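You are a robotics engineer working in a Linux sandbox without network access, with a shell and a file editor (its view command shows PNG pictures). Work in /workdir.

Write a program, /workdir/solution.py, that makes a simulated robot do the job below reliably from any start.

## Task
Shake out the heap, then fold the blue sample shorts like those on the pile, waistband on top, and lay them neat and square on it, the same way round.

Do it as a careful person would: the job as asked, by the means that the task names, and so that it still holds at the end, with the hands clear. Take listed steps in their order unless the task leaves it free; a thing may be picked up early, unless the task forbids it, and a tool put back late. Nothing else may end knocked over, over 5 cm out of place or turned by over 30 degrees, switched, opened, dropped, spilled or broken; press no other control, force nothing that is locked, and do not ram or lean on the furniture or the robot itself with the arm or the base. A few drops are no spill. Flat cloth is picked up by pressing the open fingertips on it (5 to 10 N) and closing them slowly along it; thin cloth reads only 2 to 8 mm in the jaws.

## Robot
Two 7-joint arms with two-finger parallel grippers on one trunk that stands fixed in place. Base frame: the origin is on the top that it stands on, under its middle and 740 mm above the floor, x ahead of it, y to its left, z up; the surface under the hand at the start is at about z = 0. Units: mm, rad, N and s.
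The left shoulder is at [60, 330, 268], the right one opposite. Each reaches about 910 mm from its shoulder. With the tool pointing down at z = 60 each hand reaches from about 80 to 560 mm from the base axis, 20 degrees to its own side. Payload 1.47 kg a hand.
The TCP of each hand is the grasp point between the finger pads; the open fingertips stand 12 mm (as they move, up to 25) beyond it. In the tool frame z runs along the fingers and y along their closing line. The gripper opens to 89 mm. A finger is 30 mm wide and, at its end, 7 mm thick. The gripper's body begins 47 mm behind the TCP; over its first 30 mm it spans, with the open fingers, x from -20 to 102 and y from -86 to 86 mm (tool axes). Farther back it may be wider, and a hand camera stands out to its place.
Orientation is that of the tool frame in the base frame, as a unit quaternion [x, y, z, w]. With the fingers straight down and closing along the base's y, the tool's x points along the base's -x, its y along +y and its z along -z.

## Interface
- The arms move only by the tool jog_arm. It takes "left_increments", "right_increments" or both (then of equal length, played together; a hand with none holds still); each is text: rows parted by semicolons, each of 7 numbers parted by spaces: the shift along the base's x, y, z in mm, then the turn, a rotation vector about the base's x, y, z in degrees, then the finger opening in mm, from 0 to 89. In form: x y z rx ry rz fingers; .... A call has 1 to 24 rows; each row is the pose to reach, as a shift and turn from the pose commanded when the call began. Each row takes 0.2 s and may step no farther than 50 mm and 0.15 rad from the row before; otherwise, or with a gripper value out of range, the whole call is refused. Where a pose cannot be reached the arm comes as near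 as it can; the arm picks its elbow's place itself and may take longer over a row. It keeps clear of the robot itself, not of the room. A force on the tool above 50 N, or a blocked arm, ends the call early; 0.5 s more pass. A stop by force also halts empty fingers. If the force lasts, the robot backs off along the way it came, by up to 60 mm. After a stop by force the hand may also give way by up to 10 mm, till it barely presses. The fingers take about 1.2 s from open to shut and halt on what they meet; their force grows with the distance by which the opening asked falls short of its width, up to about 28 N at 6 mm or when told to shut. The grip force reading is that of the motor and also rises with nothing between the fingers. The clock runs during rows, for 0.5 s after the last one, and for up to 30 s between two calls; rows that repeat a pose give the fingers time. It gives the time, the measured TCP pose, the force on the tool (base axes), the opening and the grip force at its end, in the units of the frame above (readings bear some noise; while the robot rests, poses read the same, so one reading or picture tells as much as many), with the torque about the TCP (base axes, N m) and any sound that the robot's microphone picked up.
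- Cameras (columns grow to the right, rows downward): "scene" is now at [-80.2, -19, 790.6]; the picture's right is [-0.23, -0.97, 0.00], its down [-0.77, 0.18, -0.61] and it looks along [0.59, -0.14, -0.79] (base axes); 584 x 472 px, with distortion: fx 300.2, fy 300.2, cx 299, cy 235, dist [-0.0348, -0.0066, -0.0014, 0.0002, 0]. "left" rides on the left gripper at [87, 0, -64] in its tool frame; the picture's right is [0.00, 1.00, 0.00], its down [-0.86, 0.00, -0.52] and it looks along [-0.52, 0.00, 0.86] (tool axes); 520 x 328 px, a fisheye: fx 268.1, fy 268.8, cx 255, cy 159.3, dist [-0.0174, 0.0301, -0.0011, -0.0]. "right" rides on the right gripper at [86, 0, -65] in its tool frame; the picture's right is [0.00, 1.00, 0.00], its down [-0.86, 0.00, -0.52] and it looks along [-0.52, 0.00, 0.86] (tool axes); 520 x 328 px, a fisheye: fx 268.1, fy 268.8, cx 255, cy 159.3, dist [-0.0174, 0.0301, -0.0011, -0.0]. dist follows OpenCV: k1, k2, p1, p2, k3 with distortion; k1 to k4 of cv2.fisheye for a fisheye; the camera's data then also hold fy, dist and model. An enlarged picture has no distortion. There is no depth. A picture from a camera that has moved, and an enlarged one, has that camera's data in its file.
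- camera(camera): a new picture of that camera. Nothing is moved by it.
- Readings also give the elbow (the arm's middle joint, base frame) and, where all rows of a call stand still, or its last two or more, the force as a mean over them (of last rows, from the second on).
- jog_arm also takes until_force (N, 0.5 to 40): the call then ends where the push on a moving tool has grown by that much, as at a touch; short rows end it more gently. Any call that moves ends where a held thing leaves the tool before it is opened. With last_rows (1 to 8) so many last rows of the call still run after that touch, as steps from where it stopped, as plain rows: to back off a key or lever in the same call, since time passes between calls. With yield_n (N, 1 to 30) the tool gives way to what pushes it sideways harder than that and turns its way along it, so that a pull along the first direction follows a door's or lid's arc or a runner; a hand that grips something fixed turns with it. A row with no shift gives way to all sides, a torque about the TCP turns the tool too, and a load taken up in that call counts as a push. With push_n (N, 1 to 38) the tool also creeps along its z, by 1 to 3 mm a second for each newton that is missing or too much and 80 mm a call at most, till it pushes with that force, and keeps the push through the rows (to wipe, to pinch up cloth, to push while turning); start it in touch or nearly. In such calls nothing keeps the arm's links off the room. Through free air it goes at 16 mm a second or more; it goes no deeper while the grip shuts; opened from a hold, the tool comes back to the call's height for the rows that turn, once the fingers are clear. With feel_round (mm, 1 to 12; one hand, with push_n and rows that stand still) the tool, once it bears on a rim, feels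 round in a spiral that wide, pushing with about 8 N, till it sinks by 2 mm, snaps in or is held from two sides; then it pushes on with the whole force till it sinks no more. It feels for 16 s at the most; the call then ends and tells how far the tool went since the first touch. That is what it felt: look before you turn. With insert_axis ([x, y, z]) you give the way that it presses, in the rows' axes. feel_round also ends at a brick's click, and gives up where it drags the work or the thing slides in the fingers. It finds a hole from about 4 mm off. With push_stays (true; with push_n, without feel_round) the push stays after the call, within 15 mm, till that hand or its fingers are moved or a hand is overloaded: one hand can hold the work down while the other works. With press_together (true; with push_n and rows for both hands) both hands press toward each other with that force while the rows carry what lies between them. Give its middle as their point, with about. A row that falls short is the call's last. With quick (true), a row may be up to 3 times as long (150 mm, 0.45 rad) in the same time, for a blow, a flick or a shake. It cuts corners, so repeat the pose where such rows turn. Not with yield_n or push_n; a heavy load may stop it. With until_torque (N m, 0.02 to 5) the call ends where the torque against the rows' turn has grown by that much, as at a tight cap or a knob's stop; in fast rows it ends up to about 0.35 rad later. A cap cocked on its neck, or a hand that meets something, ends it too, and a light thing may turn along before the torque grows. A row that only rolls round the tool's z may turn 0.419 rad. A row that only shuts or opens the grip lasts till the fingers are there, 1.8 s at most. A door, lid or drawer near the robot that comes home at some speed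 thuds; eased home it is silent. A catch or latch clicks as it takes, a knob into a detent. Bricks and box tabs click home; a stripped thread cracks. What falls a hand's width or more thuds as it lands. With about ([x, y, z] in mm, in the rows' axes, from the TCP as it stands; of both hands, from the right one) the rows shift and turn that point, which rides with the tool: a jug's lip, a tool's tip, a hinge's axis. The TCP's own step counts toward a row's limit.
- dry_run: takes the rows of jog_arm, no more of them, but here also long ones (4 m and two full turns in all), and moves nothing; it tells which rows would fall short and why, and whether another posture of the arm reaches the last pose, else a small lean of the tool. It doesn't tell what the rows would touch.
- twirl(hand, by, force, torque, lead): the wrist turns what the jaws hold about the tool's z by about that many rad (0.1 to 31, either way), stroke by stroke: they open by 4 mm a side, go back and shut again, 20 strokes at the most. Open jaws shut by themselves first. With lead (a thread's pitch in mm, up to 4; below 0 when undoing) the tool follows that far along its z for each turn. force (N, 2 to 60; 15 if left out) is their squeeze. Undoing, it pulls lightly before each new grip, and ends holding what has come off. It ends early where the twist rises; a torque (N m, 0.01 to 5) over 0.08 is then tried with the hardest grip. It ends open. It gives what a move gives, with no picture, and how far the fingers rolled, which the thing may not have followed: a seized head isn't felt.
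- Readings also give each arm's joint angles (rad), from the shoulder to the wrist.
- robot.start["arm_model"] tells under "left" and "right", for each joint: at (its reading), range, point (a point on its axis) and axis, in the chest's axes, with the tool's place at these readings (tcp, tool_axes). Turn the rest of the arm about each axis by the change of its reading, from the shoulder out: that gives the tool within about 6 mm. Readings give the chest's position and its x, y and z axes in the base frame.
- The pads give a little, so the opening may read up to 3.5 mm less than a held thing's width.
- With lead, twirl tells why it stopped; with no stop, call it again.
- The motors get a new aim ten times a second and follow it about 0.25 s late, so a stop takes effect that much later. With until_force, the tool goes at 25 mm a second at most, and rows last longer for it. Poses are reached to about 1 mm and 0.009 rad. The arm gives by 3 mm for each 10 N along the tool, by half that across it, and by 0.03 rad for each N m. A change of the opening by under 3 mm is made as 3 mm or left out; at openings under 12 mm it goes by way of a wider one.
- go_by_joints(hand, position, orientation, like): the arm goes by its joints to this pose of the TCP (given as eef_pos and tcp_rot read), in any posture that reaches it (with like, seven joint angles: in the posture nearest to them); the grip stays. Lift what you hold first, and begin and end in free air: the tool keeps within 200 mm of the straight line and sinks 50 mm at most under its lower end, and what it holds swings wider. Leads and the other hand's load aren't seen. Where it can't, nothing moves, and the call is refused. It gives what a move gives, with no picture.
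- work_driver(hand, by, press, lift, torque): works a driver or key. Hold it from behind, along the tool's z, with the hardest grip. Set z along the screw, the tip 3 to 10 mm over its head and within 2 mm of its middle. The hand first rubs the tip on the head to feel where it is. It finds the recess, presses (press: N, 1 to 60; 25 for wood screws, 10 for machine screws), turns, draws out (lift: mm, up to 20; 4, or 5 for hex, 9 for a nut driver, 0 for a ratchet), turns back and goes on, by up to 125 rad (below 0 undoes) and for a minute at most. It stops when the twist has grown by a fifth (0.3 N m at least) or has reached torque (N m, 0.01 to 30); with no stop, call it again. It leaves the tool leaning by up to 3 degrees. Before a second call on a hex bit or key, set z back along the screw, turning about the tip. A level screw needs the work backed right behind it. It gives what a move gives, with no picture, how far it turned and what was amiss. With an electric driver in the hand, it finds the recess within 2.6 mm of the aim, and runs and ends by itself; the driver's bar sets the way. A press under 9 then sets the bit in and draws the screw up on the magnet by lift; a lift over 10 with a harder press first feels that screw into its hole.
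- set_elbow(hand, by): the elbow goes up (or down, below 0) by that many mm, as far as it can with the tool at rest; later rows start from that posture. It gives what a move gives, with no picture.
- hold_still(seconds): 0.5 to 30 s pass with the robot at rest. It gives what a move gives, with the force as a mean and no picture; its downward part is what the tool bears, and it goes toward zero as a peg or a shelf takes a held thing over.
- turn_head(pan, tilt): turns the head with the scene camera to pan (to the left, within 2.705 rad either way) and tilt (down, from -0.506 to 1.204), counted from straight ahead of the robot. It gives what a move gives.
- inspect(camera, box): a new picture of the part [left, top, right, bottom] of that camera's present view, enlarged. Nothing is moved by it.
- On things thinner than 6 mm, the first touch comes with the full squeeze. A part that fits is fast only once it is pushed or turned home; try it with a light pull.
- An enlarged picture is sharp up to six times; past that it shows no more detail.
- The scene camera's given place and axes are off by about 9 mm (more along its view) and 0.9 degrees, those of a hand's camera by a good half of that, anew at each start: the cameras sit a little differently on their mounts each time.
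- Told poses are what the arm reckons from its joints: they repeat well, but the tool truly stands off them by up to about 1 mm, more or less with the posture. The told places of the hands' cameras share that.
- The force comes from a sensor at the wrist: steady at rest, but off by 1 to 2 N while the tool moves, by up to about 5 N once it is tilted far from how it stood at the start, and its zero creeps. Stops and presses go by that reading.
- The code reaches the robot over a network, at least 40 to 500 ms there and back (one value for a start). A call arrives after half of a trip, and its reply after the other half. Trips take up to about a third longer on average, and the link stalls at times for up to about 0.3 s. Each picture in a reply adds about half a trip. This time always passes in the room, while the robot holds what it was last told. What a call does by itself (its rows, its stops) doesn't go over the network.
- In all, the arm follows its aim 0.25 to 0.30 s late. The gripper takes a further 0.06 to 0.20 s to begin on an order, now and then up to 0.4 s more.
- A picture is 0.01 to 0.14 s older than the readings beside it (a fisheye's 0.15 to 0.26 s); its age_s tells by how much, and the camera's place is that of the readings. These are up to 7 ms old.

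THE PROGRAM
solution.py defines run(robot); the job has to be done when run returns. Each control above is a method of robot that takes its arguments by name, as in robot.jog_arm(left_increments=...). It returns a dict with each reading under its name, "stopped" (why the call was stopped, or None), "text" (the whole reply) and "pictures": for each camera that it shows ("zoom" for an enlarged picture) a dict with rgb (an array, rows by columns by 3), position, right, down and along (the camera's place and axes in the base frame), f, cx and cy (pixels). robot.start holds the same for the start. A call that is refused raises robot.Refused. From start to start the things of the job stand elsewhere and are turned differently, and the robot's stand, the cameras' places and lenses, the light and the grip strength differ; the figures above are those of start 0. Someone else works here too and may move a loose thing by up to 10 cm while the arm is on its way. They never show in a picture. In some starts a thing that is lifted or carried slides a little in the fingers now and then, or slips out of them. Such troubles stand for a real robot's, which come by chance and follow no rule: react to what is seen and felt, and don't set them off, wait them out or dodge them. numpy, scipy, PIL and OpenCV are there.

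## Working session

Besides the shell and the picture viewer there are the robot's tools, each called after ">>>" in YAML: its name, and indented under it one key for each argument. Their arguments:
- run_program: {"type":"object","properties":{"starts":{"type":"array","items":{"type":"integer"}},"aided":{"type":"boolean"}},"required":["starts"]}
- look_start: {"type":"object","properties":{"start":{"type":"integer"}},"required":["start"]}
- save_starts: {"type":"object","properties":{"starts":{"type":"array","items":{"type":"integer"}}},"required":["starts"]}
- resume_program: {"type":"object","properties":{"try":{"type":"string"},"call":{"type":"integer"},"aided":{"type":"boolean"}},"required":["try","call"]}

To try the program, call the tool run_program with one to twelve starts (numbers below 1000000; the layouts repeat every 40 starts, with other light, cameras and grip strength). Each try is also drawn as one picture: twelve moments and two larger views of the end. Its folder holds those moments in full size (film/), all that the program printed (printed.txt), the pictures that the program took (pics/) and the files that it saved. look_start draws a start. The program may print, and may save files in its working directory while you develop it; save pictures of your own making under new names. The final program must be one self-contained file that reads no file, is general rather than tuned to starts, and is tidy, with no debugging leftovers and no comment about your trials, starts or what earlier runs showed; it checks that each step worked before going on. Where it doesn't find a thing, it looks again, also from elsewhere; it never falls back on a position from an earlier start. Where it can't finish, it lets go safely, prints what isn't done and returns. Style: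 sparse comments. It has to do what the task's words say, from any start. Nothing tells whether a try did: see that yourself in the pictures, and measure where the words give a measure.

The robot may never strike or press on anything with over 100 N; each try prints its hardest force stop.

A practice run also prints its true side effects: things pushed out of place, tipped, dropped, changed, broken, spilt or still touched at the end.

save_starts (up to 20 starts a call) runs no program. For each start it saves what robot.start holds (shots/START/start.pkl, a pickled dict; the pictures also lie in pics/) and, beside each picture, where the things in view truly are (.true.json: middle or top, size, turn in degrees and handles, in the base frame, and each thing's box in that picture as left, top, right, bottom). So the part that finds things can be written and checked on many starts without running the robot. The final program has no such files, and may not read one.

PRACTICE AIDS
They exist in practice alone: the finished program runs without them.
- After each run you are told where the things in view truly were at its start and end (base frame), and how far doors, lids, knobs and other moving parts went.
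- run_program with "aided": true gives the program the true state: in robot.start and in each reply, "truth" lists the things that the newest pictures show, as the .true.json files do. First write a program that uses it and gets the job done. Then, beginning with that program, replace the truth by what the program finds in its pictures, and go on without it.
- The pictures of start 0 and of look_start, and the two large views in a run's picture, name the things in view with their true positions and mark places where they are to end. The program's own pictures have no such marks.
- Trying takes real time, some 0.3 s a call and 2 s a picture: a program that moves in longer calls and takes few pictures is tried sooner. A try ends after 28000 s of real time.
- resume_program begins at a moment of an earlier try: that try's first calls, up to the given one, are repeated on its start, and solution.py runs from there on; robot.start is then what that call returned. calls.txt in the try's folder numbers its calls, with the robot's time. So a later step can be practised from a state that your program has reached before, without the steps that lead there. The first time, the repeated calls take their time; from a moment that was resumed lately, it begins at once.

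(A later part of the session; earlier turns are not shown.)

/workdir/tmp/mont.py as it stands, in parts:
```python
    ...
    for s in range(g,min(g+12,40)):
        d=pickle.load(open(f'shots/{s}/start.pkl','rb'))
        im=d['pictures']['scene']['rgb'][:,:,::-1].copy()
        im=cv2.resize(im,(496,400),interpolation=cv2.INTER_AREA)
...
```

View /workdir/tmp/m0.jpg

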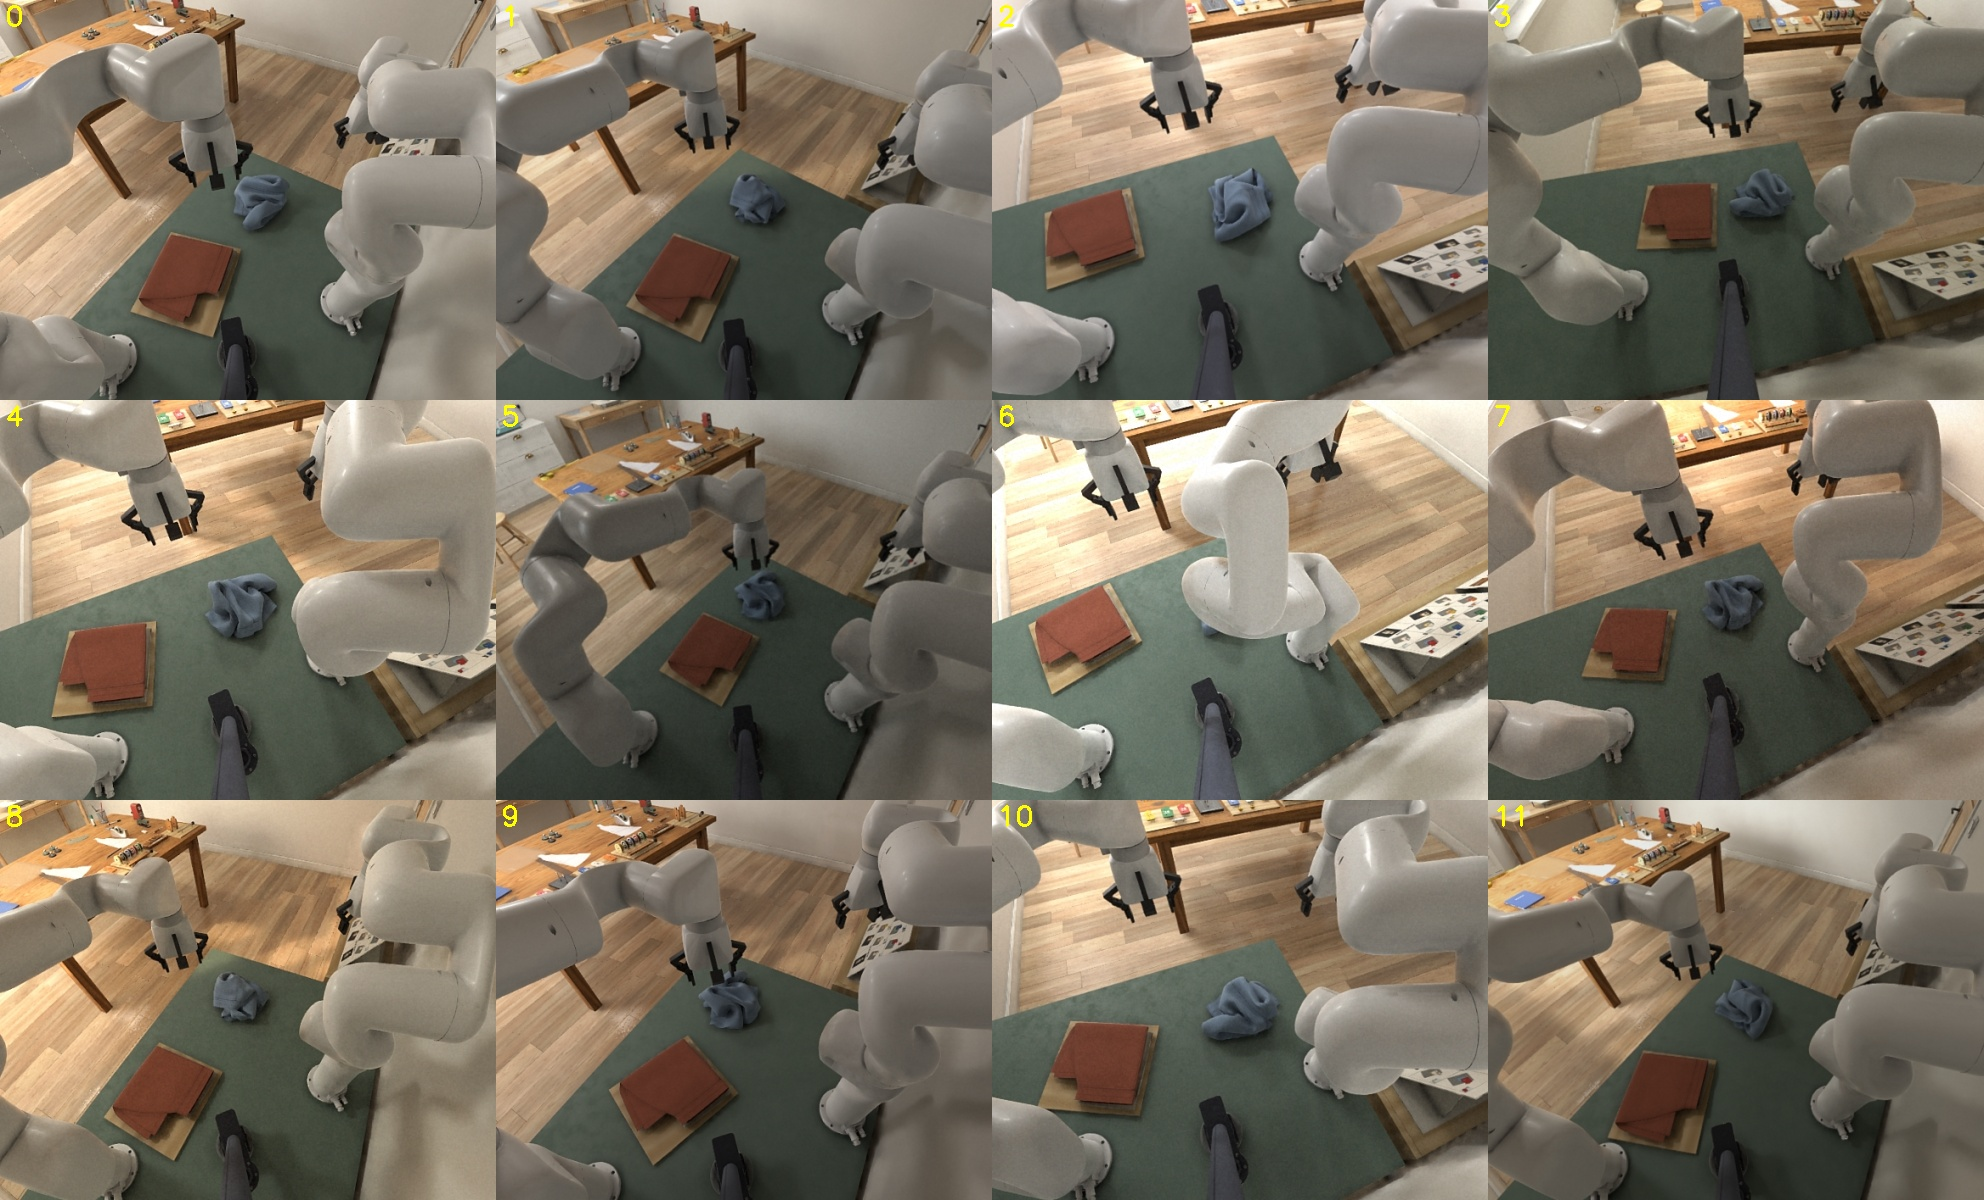

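```bash
cd /workdir; cat > tmp/geo.py <<'E'
import numpy as np, cv2, pickle, json
def project(cam,P):
    P=np.asarray(P,float); d=P-np.array(cam['position'])
    x=d@np.array(cam['right']); y=d@np.array(cam['down']); z=d@np.array(cam['along'])
    k=cam.get('dist'); f=cam['f']; fy=cam.get('fy',f)
    if cam.get('model')=='fisheye':
        r=np.hypot(x,y)+1e-9; t=np.arctan2(r,z); t2=t*t
        td=t*(1+t2*(k[0]+t2*(k[1]+t2*(k[2]+t2*k[3]))))
        a=x/r*td; b=y/r*td; ok=t<1.4
    else:
        zz=np.maximum(z,1e-3); a=x/zz; b=y/zz; r2=a*a+b*b; ok=(z>1)&(r2<3)
        if k is not None:
            g=1+r2*(k[0]+r2*(k[1]+r2*k[4]))
            a,b=a*g+2*k[2]*a*b+k[3]*(r2+2*a*a), b*g+k[2]*(r2+2*b*b)+2*k[3]*a*b
    u=np.where(ok,f*a+cam['cx'],-1e4); v=np.where(ok,fy*b+cam['cy'],-1e4)
    return np.stack([u,v],-1)
def top(cam,z=0,xr=(-300,800),yr=(-600,700),res=2,grid=True):
    xs=np.arange(xr[1],xr[0],-res); ys=np.arange(yr[1],yr[0],-res)
    X,Y=np.meshgrid(xs,ys,indexing='ij')
    uv=project(cam,np.stack([X,Y,np.full(X.shape,z)],-1)).astype(np.float32)
    im=cv2.remap(cam['rgb'][:,:,::-1].copy(),uv[...,0],uv[...,1],cv2.INTER_CUBIC)
    if grid:
        for x in range(-1000,1001,100):
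            for y in range(-1000,1001,100):
                c=(int((yr[1]-y)/res),int((xr[1]-x)/res))
                cv2.circle(im,c,4 if x==0 and y==0 else 1,(0,255,255),-1)
    return im
def load(p):
    c=json.load(open(p[:-4]+'.json')); c['rgb']=cv2.imread(p)[:,:,::-1]; return c
E
cat > tmp/m2.py <<'E'
import sys; sys.path.insert(0,'tmp')
from geo import *
ims=[]
for s in [0,1,2,3,27,29]:
    d=pickle.load(open(f'shots/{s}/start.pkl','rb'))
    im=top(d['pictures']['scene']); cv2.putText(im,str(s),(5,25),0,0.9,(0,255,255),2); ims.append(im)
cv2.imwrite('tmp/a.jpg',np.vstack([np.hstack(ims[:3]),np.hstack(ims[3:])]))
for s in range(40):
  for t in json.load(open(f'shots/{s}/pics/000_left.true.json'))['things']+json.load(open(f'shots/{s}/pics/000_scene.true.json'))['things']:
    if 'blue' in t['name']: print(s,t); break
E
python3 tmp/m2.py
```

```text
0 {'name': 'blue sample shorts', 'centre': [486.0, -188.0, 32.0], 'corners': [[540.0, -95.0, 9.0], [365.0, -119.0, 14.0], [476.0, -296.0, 73.0], [583.0, -251.0, 6.0]], 'top_z': 105.0, 'own_corners': [[429.0, -188.0, 1.0], [538.0, -258.0, 2.0], [548.0, -199.0, 2.0], [459.0, -96.0, 1.0]], 'lies_open': 0.23, 'neck': [565.0, -115.0, 4.0], 'box': [114, 90, 231, 206]}
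1 {'name': 'blue sample shorts', 'centre': [524.0, -144.0, 28.0], 'corners': [[519.0, -38.0, 8.0], [393.0, -150.0, 32.0], [511.0, -268.0, 1.0], [665.0, -158.0, 4.0]], 'top_z': 89.0, 'own_corners': [[550.0, -163.0, 1.0], [476.0, -102.0, 1.0], [492.0, -101.0, 15.0], [528.0, -96.0, 1.0]], 'lies_open': 0.24, 'neck': [455.0, -100.0, 41.0], 'box': [84, 1, 228, 173]}
2 {'name': 'blue sample shorts', 'centre': [317.0, -167.0, 28.0], 'corners': [[414.0, -89.0, 1.0], [228.0, -58.0, 4.0], [246.0, -246.0, 8.0], [415.0, -256.0, 32.0]], 'top_z': 89.0, 'own_corners': [[313.0, -135.0, 1.0], [321.0, -231.0, 1.0], [310.0, -221.0, 15.0], [281.0, -198.0, 1.0]], 'lies_open': 0.24, 'neck': [335.0, -247.0, 41.0], 'box': [103, -55, 264, 106]}
3 {'name': 'blue sample shorts', 'centre': [311.0, -177.0, 32.0], 'corners': [[416.0, -149.0, 8.0], [275.0, -43.0, 14.0], [228.0, -246.0, 73.0], [336.0, -290.0, 6.0]], 'top_z': 105.0, 'own_corners': [[271.0, -136.0, 1.0], [299.0, -263.0, 2.0], [348.0, -228.0, 2.0], [358.0, -92.0, 1.0]], 'lies_open': 0.23, 'neck': [419.0, -180.0, 4.0], 'box': [67, -51, 279, 112]}
4 {'name': 'blue sample shorts', 'centre': [325.0, -163.0, 32.0], 'corners': [[409.0, -94.0, 74.0], [300.0, -50.0, 6.0], [220.0, -191.0, 8.0], [361.0, -297.0, 14.0]], 'top_z': 105.0, 'own_corners': [[365.0, -204.0, 1.0], [337.0, -77.0, 2.0], [288.0, -112.0, 2.0], [278.0, -248.0, 1.0]], 'lies_open': 0.23, 'neck': [217.0, -160.0, 4.0], 'box': [80, -56, 256, 100]}
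5 {'name': 'blue sample shorts', 'centre': [522.0, -134.0, 32.0], 'corners': [[532.0, -25.0, 74.0], [425.0, -71.0, 6.0], [467.0, -227.0, 8.0], [642.0, -202.0, 14.0]], 'top_z': 105.0, 'own_corners': [[579.0, -134.0, 1.0], [469.0, -64.0, 2.0], [460.0, -123.0, 2.0], [548.0, -226.0, 1.0]], 'lies_open': 0.23, 'neck': [443.0, -207.0, 4.0], 'box': [146, 41, 305, 213]}
6 {'name': 'blue sample shorts', 'centre': [317.0, -167.0, 28.0], 'corners': [[414.0, -89.0, 1.0], [228.0, -58.0, 4.0], [246.0, -246.0, 8.0], [415.0, -256.0, 32.0]], 'top_z': 89.0, 'own_corners': [[313.0, -135.0, 1.0], [321.0, -231.0, 1.0], [310.0, -221.0, 15.0], [281.0, -198.0, 1.0]], 'lies_open': 0.24, 'neck': [335.0, -247.0, 41.0], 'box': [65, -105, 230, 72]}
7 {'name': 'blue sample shorts', 'centre': [324.0, -163.0, 32.0], 'corners': [[408.0, -94.0, 74.0], [300.0, -50.0, 6.0], [220.0, -191.0, 8.0], [361.0, -297.0, 14.0]], 'top_z': 105.0, 'own_corners': [[365.0, -204.0, 1.0], [337.0, -77.0, 2.0], [288.0, -112.0, 2.0], [278.0, -248.0, 1.0]], 'lies_open': 0.23, 'neck': [217.0, -160.0, 4.0], 'box': [107, 2, 259, 136]}
8 {'name': 'blue sample shorts', 'centre': [488.0, -180.0, 28.0], 'corners': [[483.0, -75.0, 8.0], [357.0, -186.0, 32.0], [475.0, -305.0, 1.0], [629.0, -194.0, 4.0]], 'top_z': 89.0, 'own_corners': [[515.0, -200.0, 1.0], [441.0, -138.0, 1.0], [456.0, -137.0, 15.0], [493.0, -132.0, 1.0]], 'lies_open': 0.24, 'neck': [420.0, -137.0, 41.0], 'box': [68, -5, 221, 183]}
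9 {'name': 'blue sample shorts', 'centre': [522.0, -133.0, 32.0], 'corners': [[532.0, -25.0, 74.0], [425.0, -71.0, 6.0], [468.0, -226.0, 8.0], [643.0, -202.0, 14.0]], 'top_z': 105.0, 'own_corners': [[579.0, -134.0, 1.0], [470.0, -64.0, 2.0], [460.0, -123.0, 2.0], [549.0, -226.0, 1.0]], 'lies_open': 0.23, 'neck': [443.0, -207.0, 4.0], 'box': [157, 89, 287, 232]}
10 {'name': 'blue sample shorts', 'centre': [311.0, -177.0, 32.0], 'corners': [[415.0, -149.0, 8.0], [275.0, -43.0, 14.0], [227.0, -246.0, 73.0], [336.0, -290.0, 6.0]], 'top_z': 105.0, 'own_corners': [[271.0, -136.0, 1.0], [299.0, -263.0, 2.0], [348.0, -228.0, 2.0], [358.0, -92.0, 1.0]], 'lies_open': 0.23, 'neck': [419.0, -181.0, 4.0], 'box': [8, -124, 234, 66]}
11 {'name': 'blue sample shorts', 'centre': [484.0, -177.0, 28.0], 'corners': [[497.0, -52.0, 1.0], [344.0, -163.0, 4.0], [490.0, -282.0, 8.0], [616.0, -170.0, 32.0]], 'top_z': 89.0, 'own_corners': [[458.0, -157.0, 1.0], [532.0, -219.0, 1.0], [517.0, -219.0, 15.0], [480.0, -225.0, 1.0]], 'lies_open': 0.24, 'neck': [553.0, -220.0, 41.0], 'box': [63, -3, 228, 201]}
12 {'name': 'blue sample shorts', 'centre': [486.0, -169.0, 32.0], 'corners': [[497.0, -61.0, 74.0], [389.0, -106.0, 6.0], [432.0, -262.0, 8.0], [607.0, -237.0, 14.0]], 'top_z': 105.0, 'own_corners': [[544.0, -169.0, 1.0], [434.0, -99.0, 2.0], [424.0, -158.0, 2.0], [513.0, -261.0, 1.0]], 'lies_open': 0.23, 'neck': [408.0, -242.0, 4.0], 'box': [75, 9, 208, 173]}
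13 {'name': 'blue sample shorts', 'centre': [319.0, -173.0, 28.0], 'corners': [[390.0, -94.0, 8.0], [221.0, -84.0, 32.0], [222.0, -252.0, 1.0], [408.0, -282.0, 4.0]], 'top_z': 89.0, 'own_corners': [[323.0, -205.0, 1.0], [315.0, -109.0, 1.0], [326.0, -119.0, 15.0], [355.0, -142.0, 1.0]], 'lies_open': 0.24, 'neck': [301.0, -93.0, 41.0], 'box': [79, -60, 251, 125]}
14 {'name': 'blue sample shorts', 'centre': [486.0, -169.0, 32.0], 'corners': [[497.0, -61.0, 74.0], [389.0, -106.0, 6.0], [432.0, -262.0, 8.0], [607.0, -237.0, 14.0]], 'top_z': 105.0, 'own_corners': [[544.0, -169.0, 1.0], [434.0, -99.0, 2.0], [424.0, -158.0, 2.0], [513.0, -261.0, 1.0]], 'lies_open': 0.23, 'neck': [408.0, -242.0, 4.0], 'box': [69, -18, 213, 156]}
15 {'name': 'blue sample shorts', 'centre': [325.0, -163.0, 32.0], 'corners': [[409.0, -94.0, 74.0], [300.0, -50.0, 6.0], [220.0, -191.0, 8.0], [361.0, -297.0, 14.0]], 'top_z': 105.0, 'own_corners': [[365.0, -204.0, 1.0], [337.0, -77.0, 2.0], [288.0, -112.0, 2.0], [278.0, -248.0, 1.0]], 'lies_open': 0.23, 'neck': [217.0, -160.0, 4.0], 'box': [26, -116, 232, 78]}
16 {'name': 'blue sample shorts', 'centre': [486.0, -169.0, 32.0], 'corners': [[497.0, -61.0, 74.0], [389.0, -106.0, 6.0], [432.0, -262.0, 8.0], [607.0, -237.0, 14.0]], 'top_z': 105.0, 'own_corners': [[544.0, -169.0, 1.0], [434.0, -99.0, 2.0], [424.0, -158.0, 2.0], [513.0, -261.0, 1.0]], 'lies_open': 0.23, 'neck': [408.0, -242.0, 4.0], 'box': [99, 9, 234, 173]}
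17 {'name': 'blue sample shorts', 'centre': [486.0, -188.0, 32.0], 'corners': [[540.0, -95.0, 9.0], [366.0, -119.0, 14.0], [476.0, -296.0, 73.0], [583.0, -250.0, 6.0]], 'top_z': 105.0, 'own_corners': [[429.0, -187.0, 1.0], [539.0, -257.0, 2.0], [548.0, -198.0, 2.0], [459.0, -95.0, 1.0]], 'lies_open': 0.23, 'neck': [565.0, -114.0, 4.0], 'box': [108, 62, 253, 203]}
18 {'name': 'blue sample shorts', 'centre': [486.0, -169.0, 32.0], 'corners': [[497.0, -61.0, 74.0], [389.0, -106.0, 6.0], [432.0, -262.0, 8.0], [607.0, -238.0, 14.0]], 'top_z': 105.0, 'own_corners': [[544.0, -169.0, 1.0], [434.0, -99.0, 2.0], [424.0, -159.0, 2.0], [513.0, -262.0, 1.0]], 'lies_open': 0.23, 'neck': [408.0, -242.0, 4.0], 'box': [115, 12, 273, 194]}
19 {'name': 'blue sample shorts', 'centre': [489.0, -179.0, 28.0], 'corners': [[483.0, -74.0, 8.0], [357.0, -186.0, 32.0], [476.0, -304.0, 1.0], [629.0, -193.0, 4.0]], 'top_z': 89.0, 'own_corners': [[515.0, -199.0, 1.0], [441.0, -137.0, 1.0], [456.0, -137.0, 15.0], [493.0, -131.0, 1.0]], 'lies_open': 0.24, 'neck': [420.0, -136.0, 41.0], 'box': [121, 94, 232, 217]}
20 {'name': 'blue sample shorts', 'centre': [489.0, -179.0, 28.0], 'corners': [[483.0, -74.0, 8.0], [357.0, -186.0, 32.0], [476.0, -304.0, 1.0], [629.0, -193.0, 4.0]], 'top_z': 89.0, 'own_corners': [[515.0, -199.0, 1.0], [441.0, -137.0, 1.0], [456.0, -137.0, 15.0], [493.0, -131.0, 1.0]], 'lies_open': 0.24, 'neck': [420.0, -136.0, 41.0], 'box': [125, 94, 237, 217]}
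21 {'name': 'blue sample shorts', 'centre': [484.0, -177.0, 28.0], 'corners': [[497.0, -52.0, 1.0], [344.0, -163.0, 4.0], [490.0, -282.0, 8.0], [616.0, -170.0, 32.0]], 'top_z': 89.0, 'own_corners': [[458.0, -157.0, 1.0], [532.0, -219.0, 1.0], [517.0, -219.0, 15.0], [480.0, -225.0, 1.0]], 'lies_open': 0.24, 'neck': [553.0, -220.0, 41.0], 'box': [101, 43, 243, 219]}
22 {'name': 'blue sample shorts', 'centre': [325.0, -163.0, 32.0], 'corners': [[409.0, -94.0, 74.0], [300.0, -50.0, 6.0], [220.0, -191.0, 8.0], [361.0, -297.0, 14.0]], 'top_z': 105.0, 'own_corners': [[365.0, -204.0, 1.0], [337.0, -77.0, 2.0], [288.0, -112.0, 2.0], [278.0, -248.0, 1.0]], 'lies_open': 0.23, 'neck': [217.0, -160.0, 4.0], 'box': [51, -64, 253, 124]}
23 {'name': 'blue sample shorts', 'centre': [484.0, -177.0, 28.0], 'corners': [[497.0, -52.0, 1.0], [344.0, -163.0, 4.0], [490.0, -282.0, 8.0], [616.0, -170.0, 32.0]], 'top_z': 89.0, 'own_corners': [[458.0, -157.0, 1.0], [532.0, -219.0, 1.0], [517.0, -219.0, 15.0], [480.0, -225.0, 1.0]], 'lies_open': 0.24, 'neck': [553.0, -220.0, 41.0], 'box': [81, -13, 224, 161]}
24 {'name': 'blue sample shorts', 'centre': [484.0, -177.0, 28.0], 'corners': [[497.0, -52.0, 1.0], [344.0, -163.0, 4.0], [490.0, -282.0, 8.0], [616.0, -170.0, 32.0]], 'top_z': 89.0, 'own_corners': [[458.0, -157.0, 1.0], [532.0, -219.0, 1.0], [517.0, -219.0, 15.0], [480.0, -225.0, 1.0]], 'lies_open': 0.24, 'neck': [553.0, -220.0, 41.0], 'box': [139, 78, 256, 219]}
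25 {'name': 'blue sample shorts', 'centre': [484.0, -178.0, 28.0], 'corners': [[497.0, -53.0, 1.0], [343.0, -164.0, 4.0], [489.0, -283.0, 8.0], [615.0, -172.0, 32.0]], 'top_z': 89.0, 'own_corners': [[457.0, -158.0, 1.0], [531.0, -220.0, 1.0], [516.0, -220.0, 15.0], [480.0, -225.0, 1.0]], 'lies_open': 0.24, 'neck': [552.0, -221.0, 41.0], 'box': [64, -14, 248, 211]}
26 {'name': 'blue sample shorts', 'centre': [317.0, -167.0, 28.0], 'corners': [[414.0, -89.0, 1.0], [228.0, -58.0, 4.0], [246.0, -246.0, 8.0], [415.0, -256.0, 32.0]], 'top_z': 89.0, 'own_corners': [[313.0, -135.0, 1.0], [321.0, -231.0, 1.0], [310.0, -221.0, 15.0], [281.0, -198.0, 1.0]], 'lies_open': 0.24, 'neck': [335.0, -247.0, 41.0], 'box': [109, -49, 268, 108]}
27 {'name': 'blue sample shorts', 'centre': [484.0, -178.0, 28.0], 'corners': [[497.0, -53.0, 1.0], [343.0, -164.0, 4.0], [489.0, -283.0, 8.0], [615.0, -172.0, 32.0]], 'top_z': 89.0, 'own_corners': [[457.0, -158.0, 1.0], [531.0, -220.0, 1.0], [516.0, -220.0, 15.0], [480.0, -225.0, 1.0]], 'lies_open': 0.24, 'neck': [552.0, -221.0, 41.0], 'box': [71, -8, 228, 184]}
28 {'name': 'blue sample shorts', 'centre': [484.0, -177.0, 28.0], 'corners': [[497.0, -53.0, 1.0], [344.0, -163.0, 4.0], [489.0, -283.0, 8.0], [616.0, -171.0, 32.0]], 'top_z': 89.0, 'own_corners': [[458.0, -157.0, 1.0], [532.0, -219.0, 1.0], [516.0, -220.0, 15.0], [480.0, -225.0, 1.0]], 'lies_open': 0.24, 'neck': [553.0, -221.0, 41.0], 'box': [124, 78, 238, 217]}
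29 {'name': 'blue sample shorts', 'centre': [451.0, -152.0, 32.0], 'corners': [[505.0, -59.0, 9.0], [330.0, -83.0, 14.0], [441.0, -260.0, 73.0], [548.0, -215.0, 6.0]], 'top_z': 105.0, 'own_corners': [[394.0, -152.0, 1.0], [504.0, -222.0, 2.0], [513.0, -162.0, 2.0], [424.0, -59.0, 1.0]], 'lies_open': 0.23, 'neck': [530.0, -79.0, 4.0], 'box': [60, -27, 248, 159]}
30 {'name': 'blue sample shorts', 'centre': [486.0, -188.0, 32.0], 'corners': [[540.0, -95.0, 9.0], [366.0, -119.0, 14.0], [476.0, -296.0, 73.0], [583.0, -250.0, 6.0]], 'top_z': 105.0, 'own_corners': [[429.0, -187.0, 1.0], [539.0, -257.0, 2.0], [548.0, -198.0, 2.0], [459.0, -95.0, 1.0]], 'lies_open': 0.23, 'neck': [565.0, -114.0, 4.0], 'box': [109, 55, 248, 189]}
31 {'name': 'blue sample shorts', 'centre': [487.0, -187.0, 32.0], 'corners': [[541.0, -94.0, 9.0], [366.0, -119.0, 14.0], [476.0, -296.0, 73.0], [584.0, -250.0, 6.0]], 'top_z': 105.0, 'own_corners': [[429.0, -187.0, 1.0], [539.0, -257.0, 2.0], [549.0, -198.0, 2.0], [460.0, -95.0, 1.0]], 'lies_open': 0.23, 'neck': [565.0, -114.0, 4.0], 'box': [62, 2, 222, 164]}
32 {'name': 'blue sample shorts', 'centre': [325.0, -163.0, 32.0], 'corners': [[409.0, -94.0, 74.0], [300.0, -50.0, 6.0], [220.0, -191.0, 8.0], [361.0, -297.0, 14.0]], 'top_z': 105.0, 'own_corners': [[365.0, -204.0, 1.0], [337.0, -77.0, 2.0], [288.0, -112.0, 2.0], [278.0, -248.0, 1.0]], 'lies_open': 0.23, 'neck': [217.0, -160.0, 4.0], 'box': [78, -52, 271, 117]}
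33 {'name': 'blue sample shorts', 'centre': [488.0, -180.0, 28.0], 'corners': [[483.0, -75.0, 8.0], [357.0, -186.0, 32.0], [475.0, -305.0, 1.0], [629.0, -194.0, 4.0]], 'top_z': 89.0, 'own_corners': [[515.0, -200.0, 1.0], [441.0, -138.0, 1.0], [456.0, -137.0, 15.0], [493.0, -132.0, 1.0]], 'lies_open': 0.24, 'neck': [420.0, -137.0, 41.0], 'box': [118, 93, 229, 216]}
34 {'name': 'blue sample shorts', 'centre': [489.0, -179.0, 28.0], 'corners': [[483.0, -74.0, 8.0], [357.0, -186.0, 32.0], [476.0, -304.0, 1.0], [629.0, -193.0, 4.0]], 'top_z': 89.0, 'own_corners': [[515.0, -199.0, 1.0], [441.0, -137.0, 1.0], [456.0, -137.0, 15.0], [493.0, -131.0, 1.0]], 'lies_open': 0.24, 'neck': [420.0, -136.0, 41.0], 'box': [106, 56, 245, 217]}
35 {'name': 'blue sample shorts', 'centre': [325.0, -163.0, 32.0], 'corners': [[409.0, -94.0, 74.0], [300.0, -50.0, 6.0], [220.0, -191.0, 8.0], [361.0, -297.0, 14.0]], 'top_z': 105.0, 'own_corners': [[365.0, -204.0, 1.0], [337.0, -77.0, 2.0], [288.0, -112.0, 2.0], [278.0, -248.0, 1.0]], 'lies_open': 0.23, 'neck': [217.0, -160.0, 4.0], 'box': [16, -130, 231, 76]}
36 {'name': 'blue sample shorts', 'centre': [319.0, -173.0, 28.0], 'corners': [[390.0, -94.0, 8.0], [221.0, -84.0, 32.0], [222.0, -251.0, 1.0], [408.0, -282.0, 4.0]], 'top_z': 89.0, 'own_corners': [[323.0, -205.0, 1.0], [315.0, -109.0, 1.0], [326.0, -119.0, 15.0], [355.0, -142.0, 1.0]], 'lies_open': 0.24, 'neck': [301.0, -93.0, 41.0], 'box': [7, -152, 220, 45]}
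37 {'name': 'blue sample shorts', 'centre': [486.0, -188.0, 32.0], 'corners': [[540.0, -95.0, 9.0], [366.0, -119.0, 14.0], [476.0, -296.0, 73.0], [583.0, -250.0, 6.0]], 'top_z': 105.0, 'own_corners': [[429.0, -187.0, 1.0], [539.0, -257.0, 2.0], [548.0, -198.0, 2.0], [459.0, -95.0, 1.0]], 'lies_open': 0.23, 'neck': [565.0, -114.0, 4.0], 'box': [93, 61, 246, 214]}
38 {'name': 'blue sample shorts', 'centre': [484.0, -177.0, 28.0], 'corners': [[497.0, -53.0, 1.0], [344.0, -163.0, 4.0], [489.0, -283.0, 8.0], [616.0, -171.0, 32.0]], 'top_z': 89.0, 'own_corners': [[458.0, -157.0, 1.0], [532.0, -219.0, 1.0], [516.0, -220.0, 15.0], [480.0, -225.0, 1.0]], 'lies_open': 0.24, 'neck': [553.0, -221.0, 41.0], 'box': [62, -17, 238, 198]}
39 {'name': 'blue sample shorts', 'centre': [484.0, -177.0, 28.0], 'corners': [[497.0, -52.0, 1.0], [344.0, -163.0, 4.0], [490.0, -282.0, 8.0], [616.0, -170.0, 32.0]], 'top_z': 89.0, 'own_corners': [[458.0, -157.0, 1.0], [532.0, -219.0, 1.0], [517.0, -219.0, 15.0], [480.0, -225.0, 1.0]], 'lies_open': 0.24, 'neck': [553.0, -220.0, 41.0], 'box': [55, -20, 228, 189]}
```

View /workdir/tmp/a.jpg

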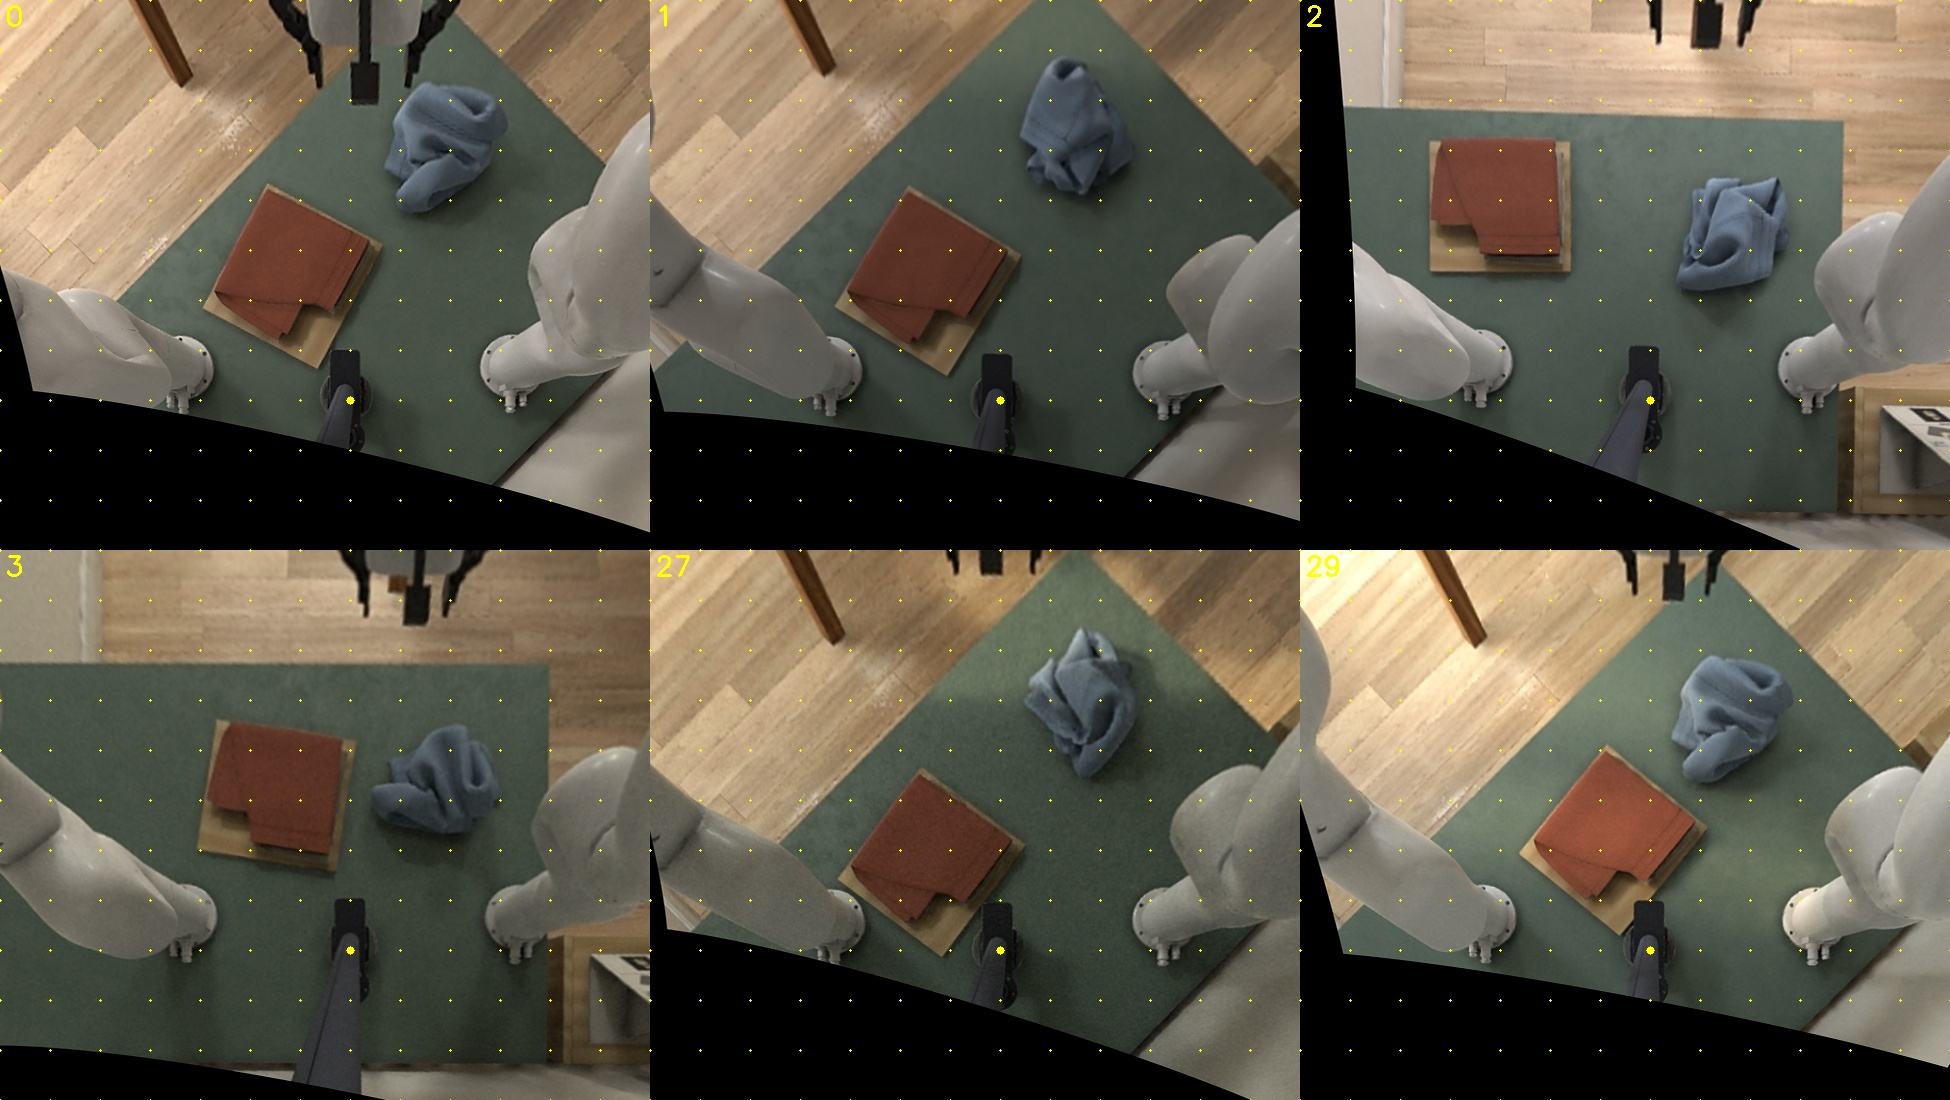

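```bash
cd /workdir; cat > tmp/lib0.py <<'E'
import numpy as np, cv2, time
from scipy.spatial.transform import Rotation as Rot, Slerp
def down(yaw=0):
    return Rot.from_euler('z',yaw,degrees=True)*Rot.from_quat([0,1,0,0])
class B:
    def __init__(s,robot):
        s.r=robot; s.last=robot.start
        s.p={h:np.array(robot.start[h+'_eef_pos'],float) for h in ('left','right')}
        s.q={h:Rot.from_quat(robot.start[h+'_tcp_rot']) for h in ('left','right')}
        s.w={h:(89 if robot.start[h+'_width']>80 else 0 if robot.start[h+'_width']<20 else robot.start[h+'_width']) for h in ('left','right')}
    def sync(s,h):
        s.p[h]=np.array(s.last[h+'_eef_pos'],float); s.q[h]=Rot.from_quat(s.last[h+'_tcp_rot'])
    def rows(s,paths,**kw):
        n=len(next(iter(paths.values())))
        for i in range(0,n,24):
            a={}
            for h,pa in paths.items():
                a[h+'_increments']=';'.join(' '.join('%.2f'%v for v in [*(p-s.p[h]),*(q*s.q[h].inv()).as_rotvec(degrees=True),w]) for p,q,w in pa[i:i+24])
            t=time.time()
            s.last=s.r.jog_arm(**a,**kw)
            for h,pa in paths.items():
                p,q,w=pa[i:i+24][-1]; s.p[h]=np.array(p,float); s.q[h]=q; s.w[h]=w
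                print(h,'t %.1f'%s.last['clock'],'cmd',np.round(p),'is',s.last[h+'_eef_pos'],'F',s.last[h+'_contact_force'],'w',s.last[h+'_width'],s.last[h+'_grip_force'],s.last['stopped'],'%.1fs'%(time.time()-t))
                if s.last['stopped'] or 'push_n' in kw: s.sync(h)
            if s.last['stopped']: break
        return s.last
    def move(s,step=40,n=1,hold=0,kw={},**tg):
        for h,(p,q,w) in tg.items():
            if p is not None: n=max(n,int(np.ceil(np.linalg.norm(np.array(p)-s.p[h])/step)))
            if q is not None: n=max(n,int(np.ceil((q*s.q[h].inv()).magnitude()/0.14)))
        paths={}
        for h,(p,q,w) in tg.items():
            p=s.p[h] if p is None else np.array(p,float); q=s.q[h] if q is None else q; w=s.w[h] if w is None else w
            rv=(q*s.q[h].inv()).as_rotvec()
            paths[h]=[(s.p[h]+(p-s.p[h])*t,Rot.from_rotvec(rv*t)*s.q[h],w) for t in list(np.arange(1,n+1)/n)+[1]*hold]
        return s.rows(paths,**kw)
E
cat tmp/lib0.py > solution.py; cat >> solution.py <<'E'
def run(robot):
    b=B(robot)
    b.move(left=([300,160,330],down(0),89),right=([480,-400,400],down(0),89))
    print(b.last['text']); print(b.last['pictures'].keys())
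    robot.camera(camera='left')
    b.move(left=([350,160,220],down(0),89))
    robot.camera(camera='left')
    b.move(left=([330,430,400],down(0),89))
    r=robot.turn_head(pan=0,tilt=1.1)
    print(r['text'])
    robot.camera(camera='scene')
    robot.inspect(camera='scene',box=[150,130,350,330])
    robot.inspect(camera='scene',box=[280,110,440,270])
    b.move(right=([311,-177,300],down(0),89))
    robot.camera(camera='right')
    b.move(right=([311,-177,120],down(0),89))
    b.move(right=([311,-177,40],down(0),89),step=10,kw=dict(until_force=5))
    b.move(right=(None,None,0),hold=6)
    b.move(right=([350,-150,600],None,0))
    robot.turn_head(pan=-0.3,tilt=0.8)
    robot.camera(camera='scene')
    robot.hold_still(seconds=2)
    robot.camera(camera='scene')
E
```

```text
(no output)
```

>>> run_program:
  starts: [3]
  aided: true

```text
start 3: the program ran to its end; ended at 36 s after 19 calls; force stops 0; side effects: sample is still touched; picture: runs/004_start3/film.png
truly, at the start (base frame, mm): blue sample shorts middle [311.0, -177.0, 32.0], its own corners (two of the hem, then the upper outer ends) [[271.0, -136.0, 1.0], [299.0, -263.0, 2.0], [348.0, -228.0, 2.0], [358.0, -92.0, 1.0]], the middle of its top edge [419.0, -180.0, 4.0], 23% lying open; folded shorts middle [306.0, 154.0, 30.0], turned 82.0 degrees; folded shorts middle [299.0, 148.0, 14.0], turned 80.0 degrees; sample board middle [301.0, 149.0, 3.0], turned 81.0 degrees
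truly, at the end (base frame, mm): blue sample shorts middle [345.0, -152.0, 508.0], its own corners (two of the hem, then the upper outer ends) [[314.0, -80.0, 340.0], [343.0, -195.0, 340.0], [394.0, -168.0, 495.0], [402.0, -124.0, 497.0]], the middle of its top edge [452.0, -139.0, 535.0], 17% lying open
 [300. 160. 330.] is [299.5, 160.1, 330.2] F [0.0, 0.0, 0.2] w 88.8 0.1 None 2.0s
right t 2.3 cmd [ 480. -400.  400.] is [480.0, -399.9, 400.7] F [-0.1, -0.3, 0.3] w 88.8 0.1 None 2.0s
clock: 2.3
left_eef_pos: [299.5, 160.1, 330.2]
left_tcp_rot: [0.0, 1.0, -0.001, 0.0]
left_contact_force: [0.0, 0.0, 0.2]
left_torque: [0.0, 0.0, 0.0]
left_width: 88.8
left_grip_force: 0.1
left_joint angles: [0.728, -0.637, -0.079, 2.307, -0.045, 1.468, -2.471]
left_elbow: [-35.9, 421.0, 535.0]
right_eef_pos: [480.0, -399.9, 400.7]
right_tcp_rot: [-0.002, 1.0, 0.0, 0.0]
right_contact_force: [-0.1, -0.3, 0.3]
right_torque: [0.04, -0.02, 0.0]
right_width: 88.8
right_grip_force: 0.1
right_joint angles: [-1.086, -0.225, 0.789, 1.703, 0.159, 1.597, 2.833]
right_elbow: [78.9, -286.0, 562.0]
left joints allow a turn about the tool's z of: [2.094, -6.283]
right joints allow a turn about the tool's z of: [1.047, -5.934]
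chest position: [0.1, -0.1, 268.1]
chest axes: [[1.0, 0.0001, 0.0], [-0.0001, 1.0, 0.0], [0.0, 0.0, 1.0]]
head pan, tilt: [-0.195, 1.073]
dict_keys([])
left t 4.7 cmd [350. 160. 220.] is [350.2, 160.1, 220.4] F [0.0, 0.1, 0.1] w 88.8 0.0 None 1.6s
left t 8.8 cmd [330. 430. 400.] is [330.4, 429.3, 400.0] F [0.0, 0.1, 0.0] w 88.8 0.1 None 3.7s
clock: 10.3
left_eef_pos: [330.4, 429.4, 400.0]
left_tcp_rot: [0.0, 1.0, 0.0, 0.0]
left_contact_force: [-0.1, 0.1, -0.1]
left_torque: [-0.01, -0.02, 0.0]
left_width: 88.8
left_grip_force: 0.1
left_joint angles: [0.799, -0.867, -0.606, 2.046, -0.466, 1.836, -2.894]
left_elbow: [-55.0, 490.8, 491.0]
right_eef_pos: [479.8, -400.2, 400.4]
right_tcp_rot: [-0.002, 1.0, 0.0, 0.0]
right_contact_force: [-0.1, -0.3, 0.3]
right_torque: [0.04, -0.03, -0.01]
right_width: 88.8
right_grip_force: 0.0
right_joint angles: [-1.086, -0.225, 0.789, 1.705, 0.161, 1.597, 2.833]
right_elbow: [78.9, -287.1, 561.9]
chest position: [0.1, -0.1, 268.1]
chest axes: [[1.0, 0.0, 0.0], [0.0, 1.0, 0.0], [0.0, 0.0, 1.0]]
head pan, tilt: [0.002, 1.101]
right t 14.9 cmd [ 311. -177.  300.] is [310.8, -177.2, 299.4] F [-0.1, -0.1, 0.1] w 88.8 0.1 None 2.5s
right t 17.5 cmd [ 311. -177.  120.] is [311.3, -177.3, 119.9] F [-0.1, -0.1, 0.5] w 88.8 0.1 None 1.8s
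right t 21.6 cmd [ 311. -177.   40.] is [311.3, -177.6, 41.1] F [-0.1, -0.2, 2.6] w 88.8 0.3 None 15.7s
right t 26.1 cmd [ 311. -177.   40.] is [311.3, -177.1, 41.3] F [-0.1, -0.3, 4.4] w 10.4 22.2 None 37.3s
right t 30.2 cmd [ 350. -150.  600.] is [349.3, -149.9, 597.2] F [-0.1, -0.1, -1.6] w 10.0 20.6 None 31.6s
```

View /workdir/runs/004_start3/film.png

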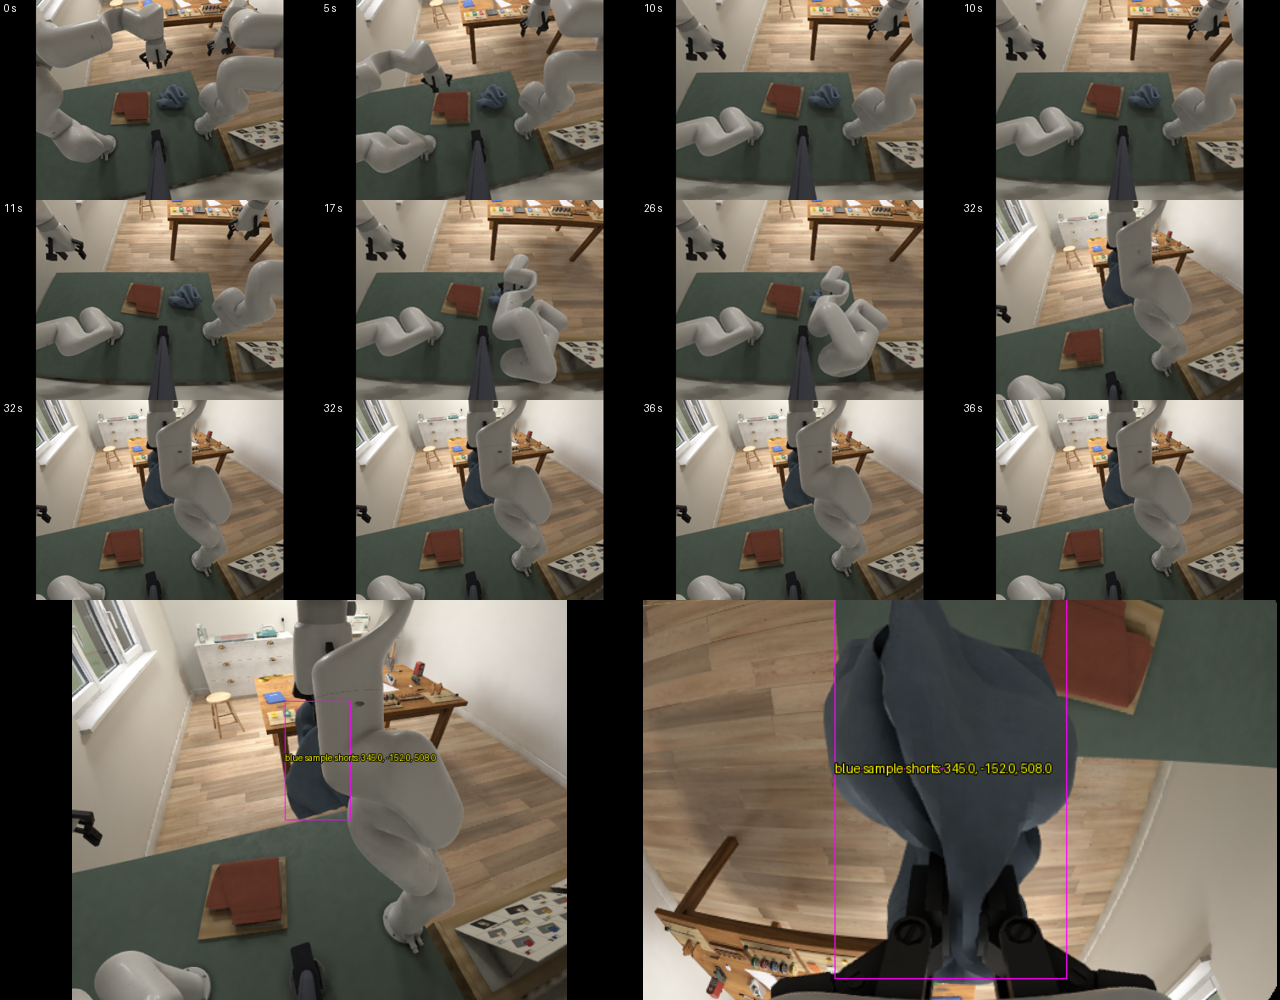

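```bash
cd /workdir; ls -R runs/004_start3; cat runs/004_start3/calls.txt | cut -c1-150; cat > tmp/mo.py <<'E'
import sys, cv2, numpy as np
# usage: mo.py cols height files...
c=int(sys.argv[1]); H=int(sys.argv[2]); ims=[]
for f in sys.argv[3:]:
    im=cv2.imread(f); im=cv2.resize(im,(int(im.shape[1]*H/im.shape[0]),H),interpolation=cv2.INTER_CUBIC if H>im.shape[0] else cv2.INTER_AREA)
    cv2.putText(im,f.split('/')[-1][:-4],(3,16),0,0.55,(0,255,255),1); ims.append(im)
rows=[np.hstack(ims[i:i+c]) for i in range(0,len(ims),c)]
W=max(r.shape[1] for r in rows)
cv2.imwrite('/workdir/tmp/a.jpg',np.vstack([np.pad(r,((0,0),(0,W-r.shape[1]),(0,0))) for r in rows]),[1,90])
E
python3 tmp/mo.py 3 480 runs/004_start3/pics/*.png
```

```text
runs/004_start3:
calls.txt
film
film.png
pics
printed.txt
solution.py

runs/004_start3/film:
00_0s.png
01_5s.png
02_10s.png
03_10s.png
04_11s.png
05_17s.png
06_26s.png
07_32s.png
08_32s.png
09_32s.png
10_36s.png
11_36s.png

runs/004_start3/pics:
000_left.json
000_left.png
000_right.json
000_right.png
000_scene.json
000_scene.png
002_left.json
002_left.png
004_left.json
004_left.png
009_scene.json
009_scene.png
010_zoom.json
010_zoom.png
011_zoom.json
011_zoom.png
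013_right.json
013_right.png
022_scene.json
022_scene.png
024_scene.json
024_scene.png
1 2.3 s jog_arm
2 2.7 s camera
3 4.7 s jog_arm
4 5.1 s camera
5 8.8 s jog_arm
6 10.3 s turn_head
7 10.8 s camera
8 11.4 s inspect
9 12.0 s inspect
10 14.9 s jog_arm
11 15.3 s camera
12 17.5 s jog_arm
13 21.6 s jog_arm
14 26.1 s jog_arm
15 30.2 s jog_arm
16 31.8 s turn_head
17 32.2 s camera
18 35.3 s hold_still
19 35.7 s camera
```

View /workdir/tmp/a.jpg

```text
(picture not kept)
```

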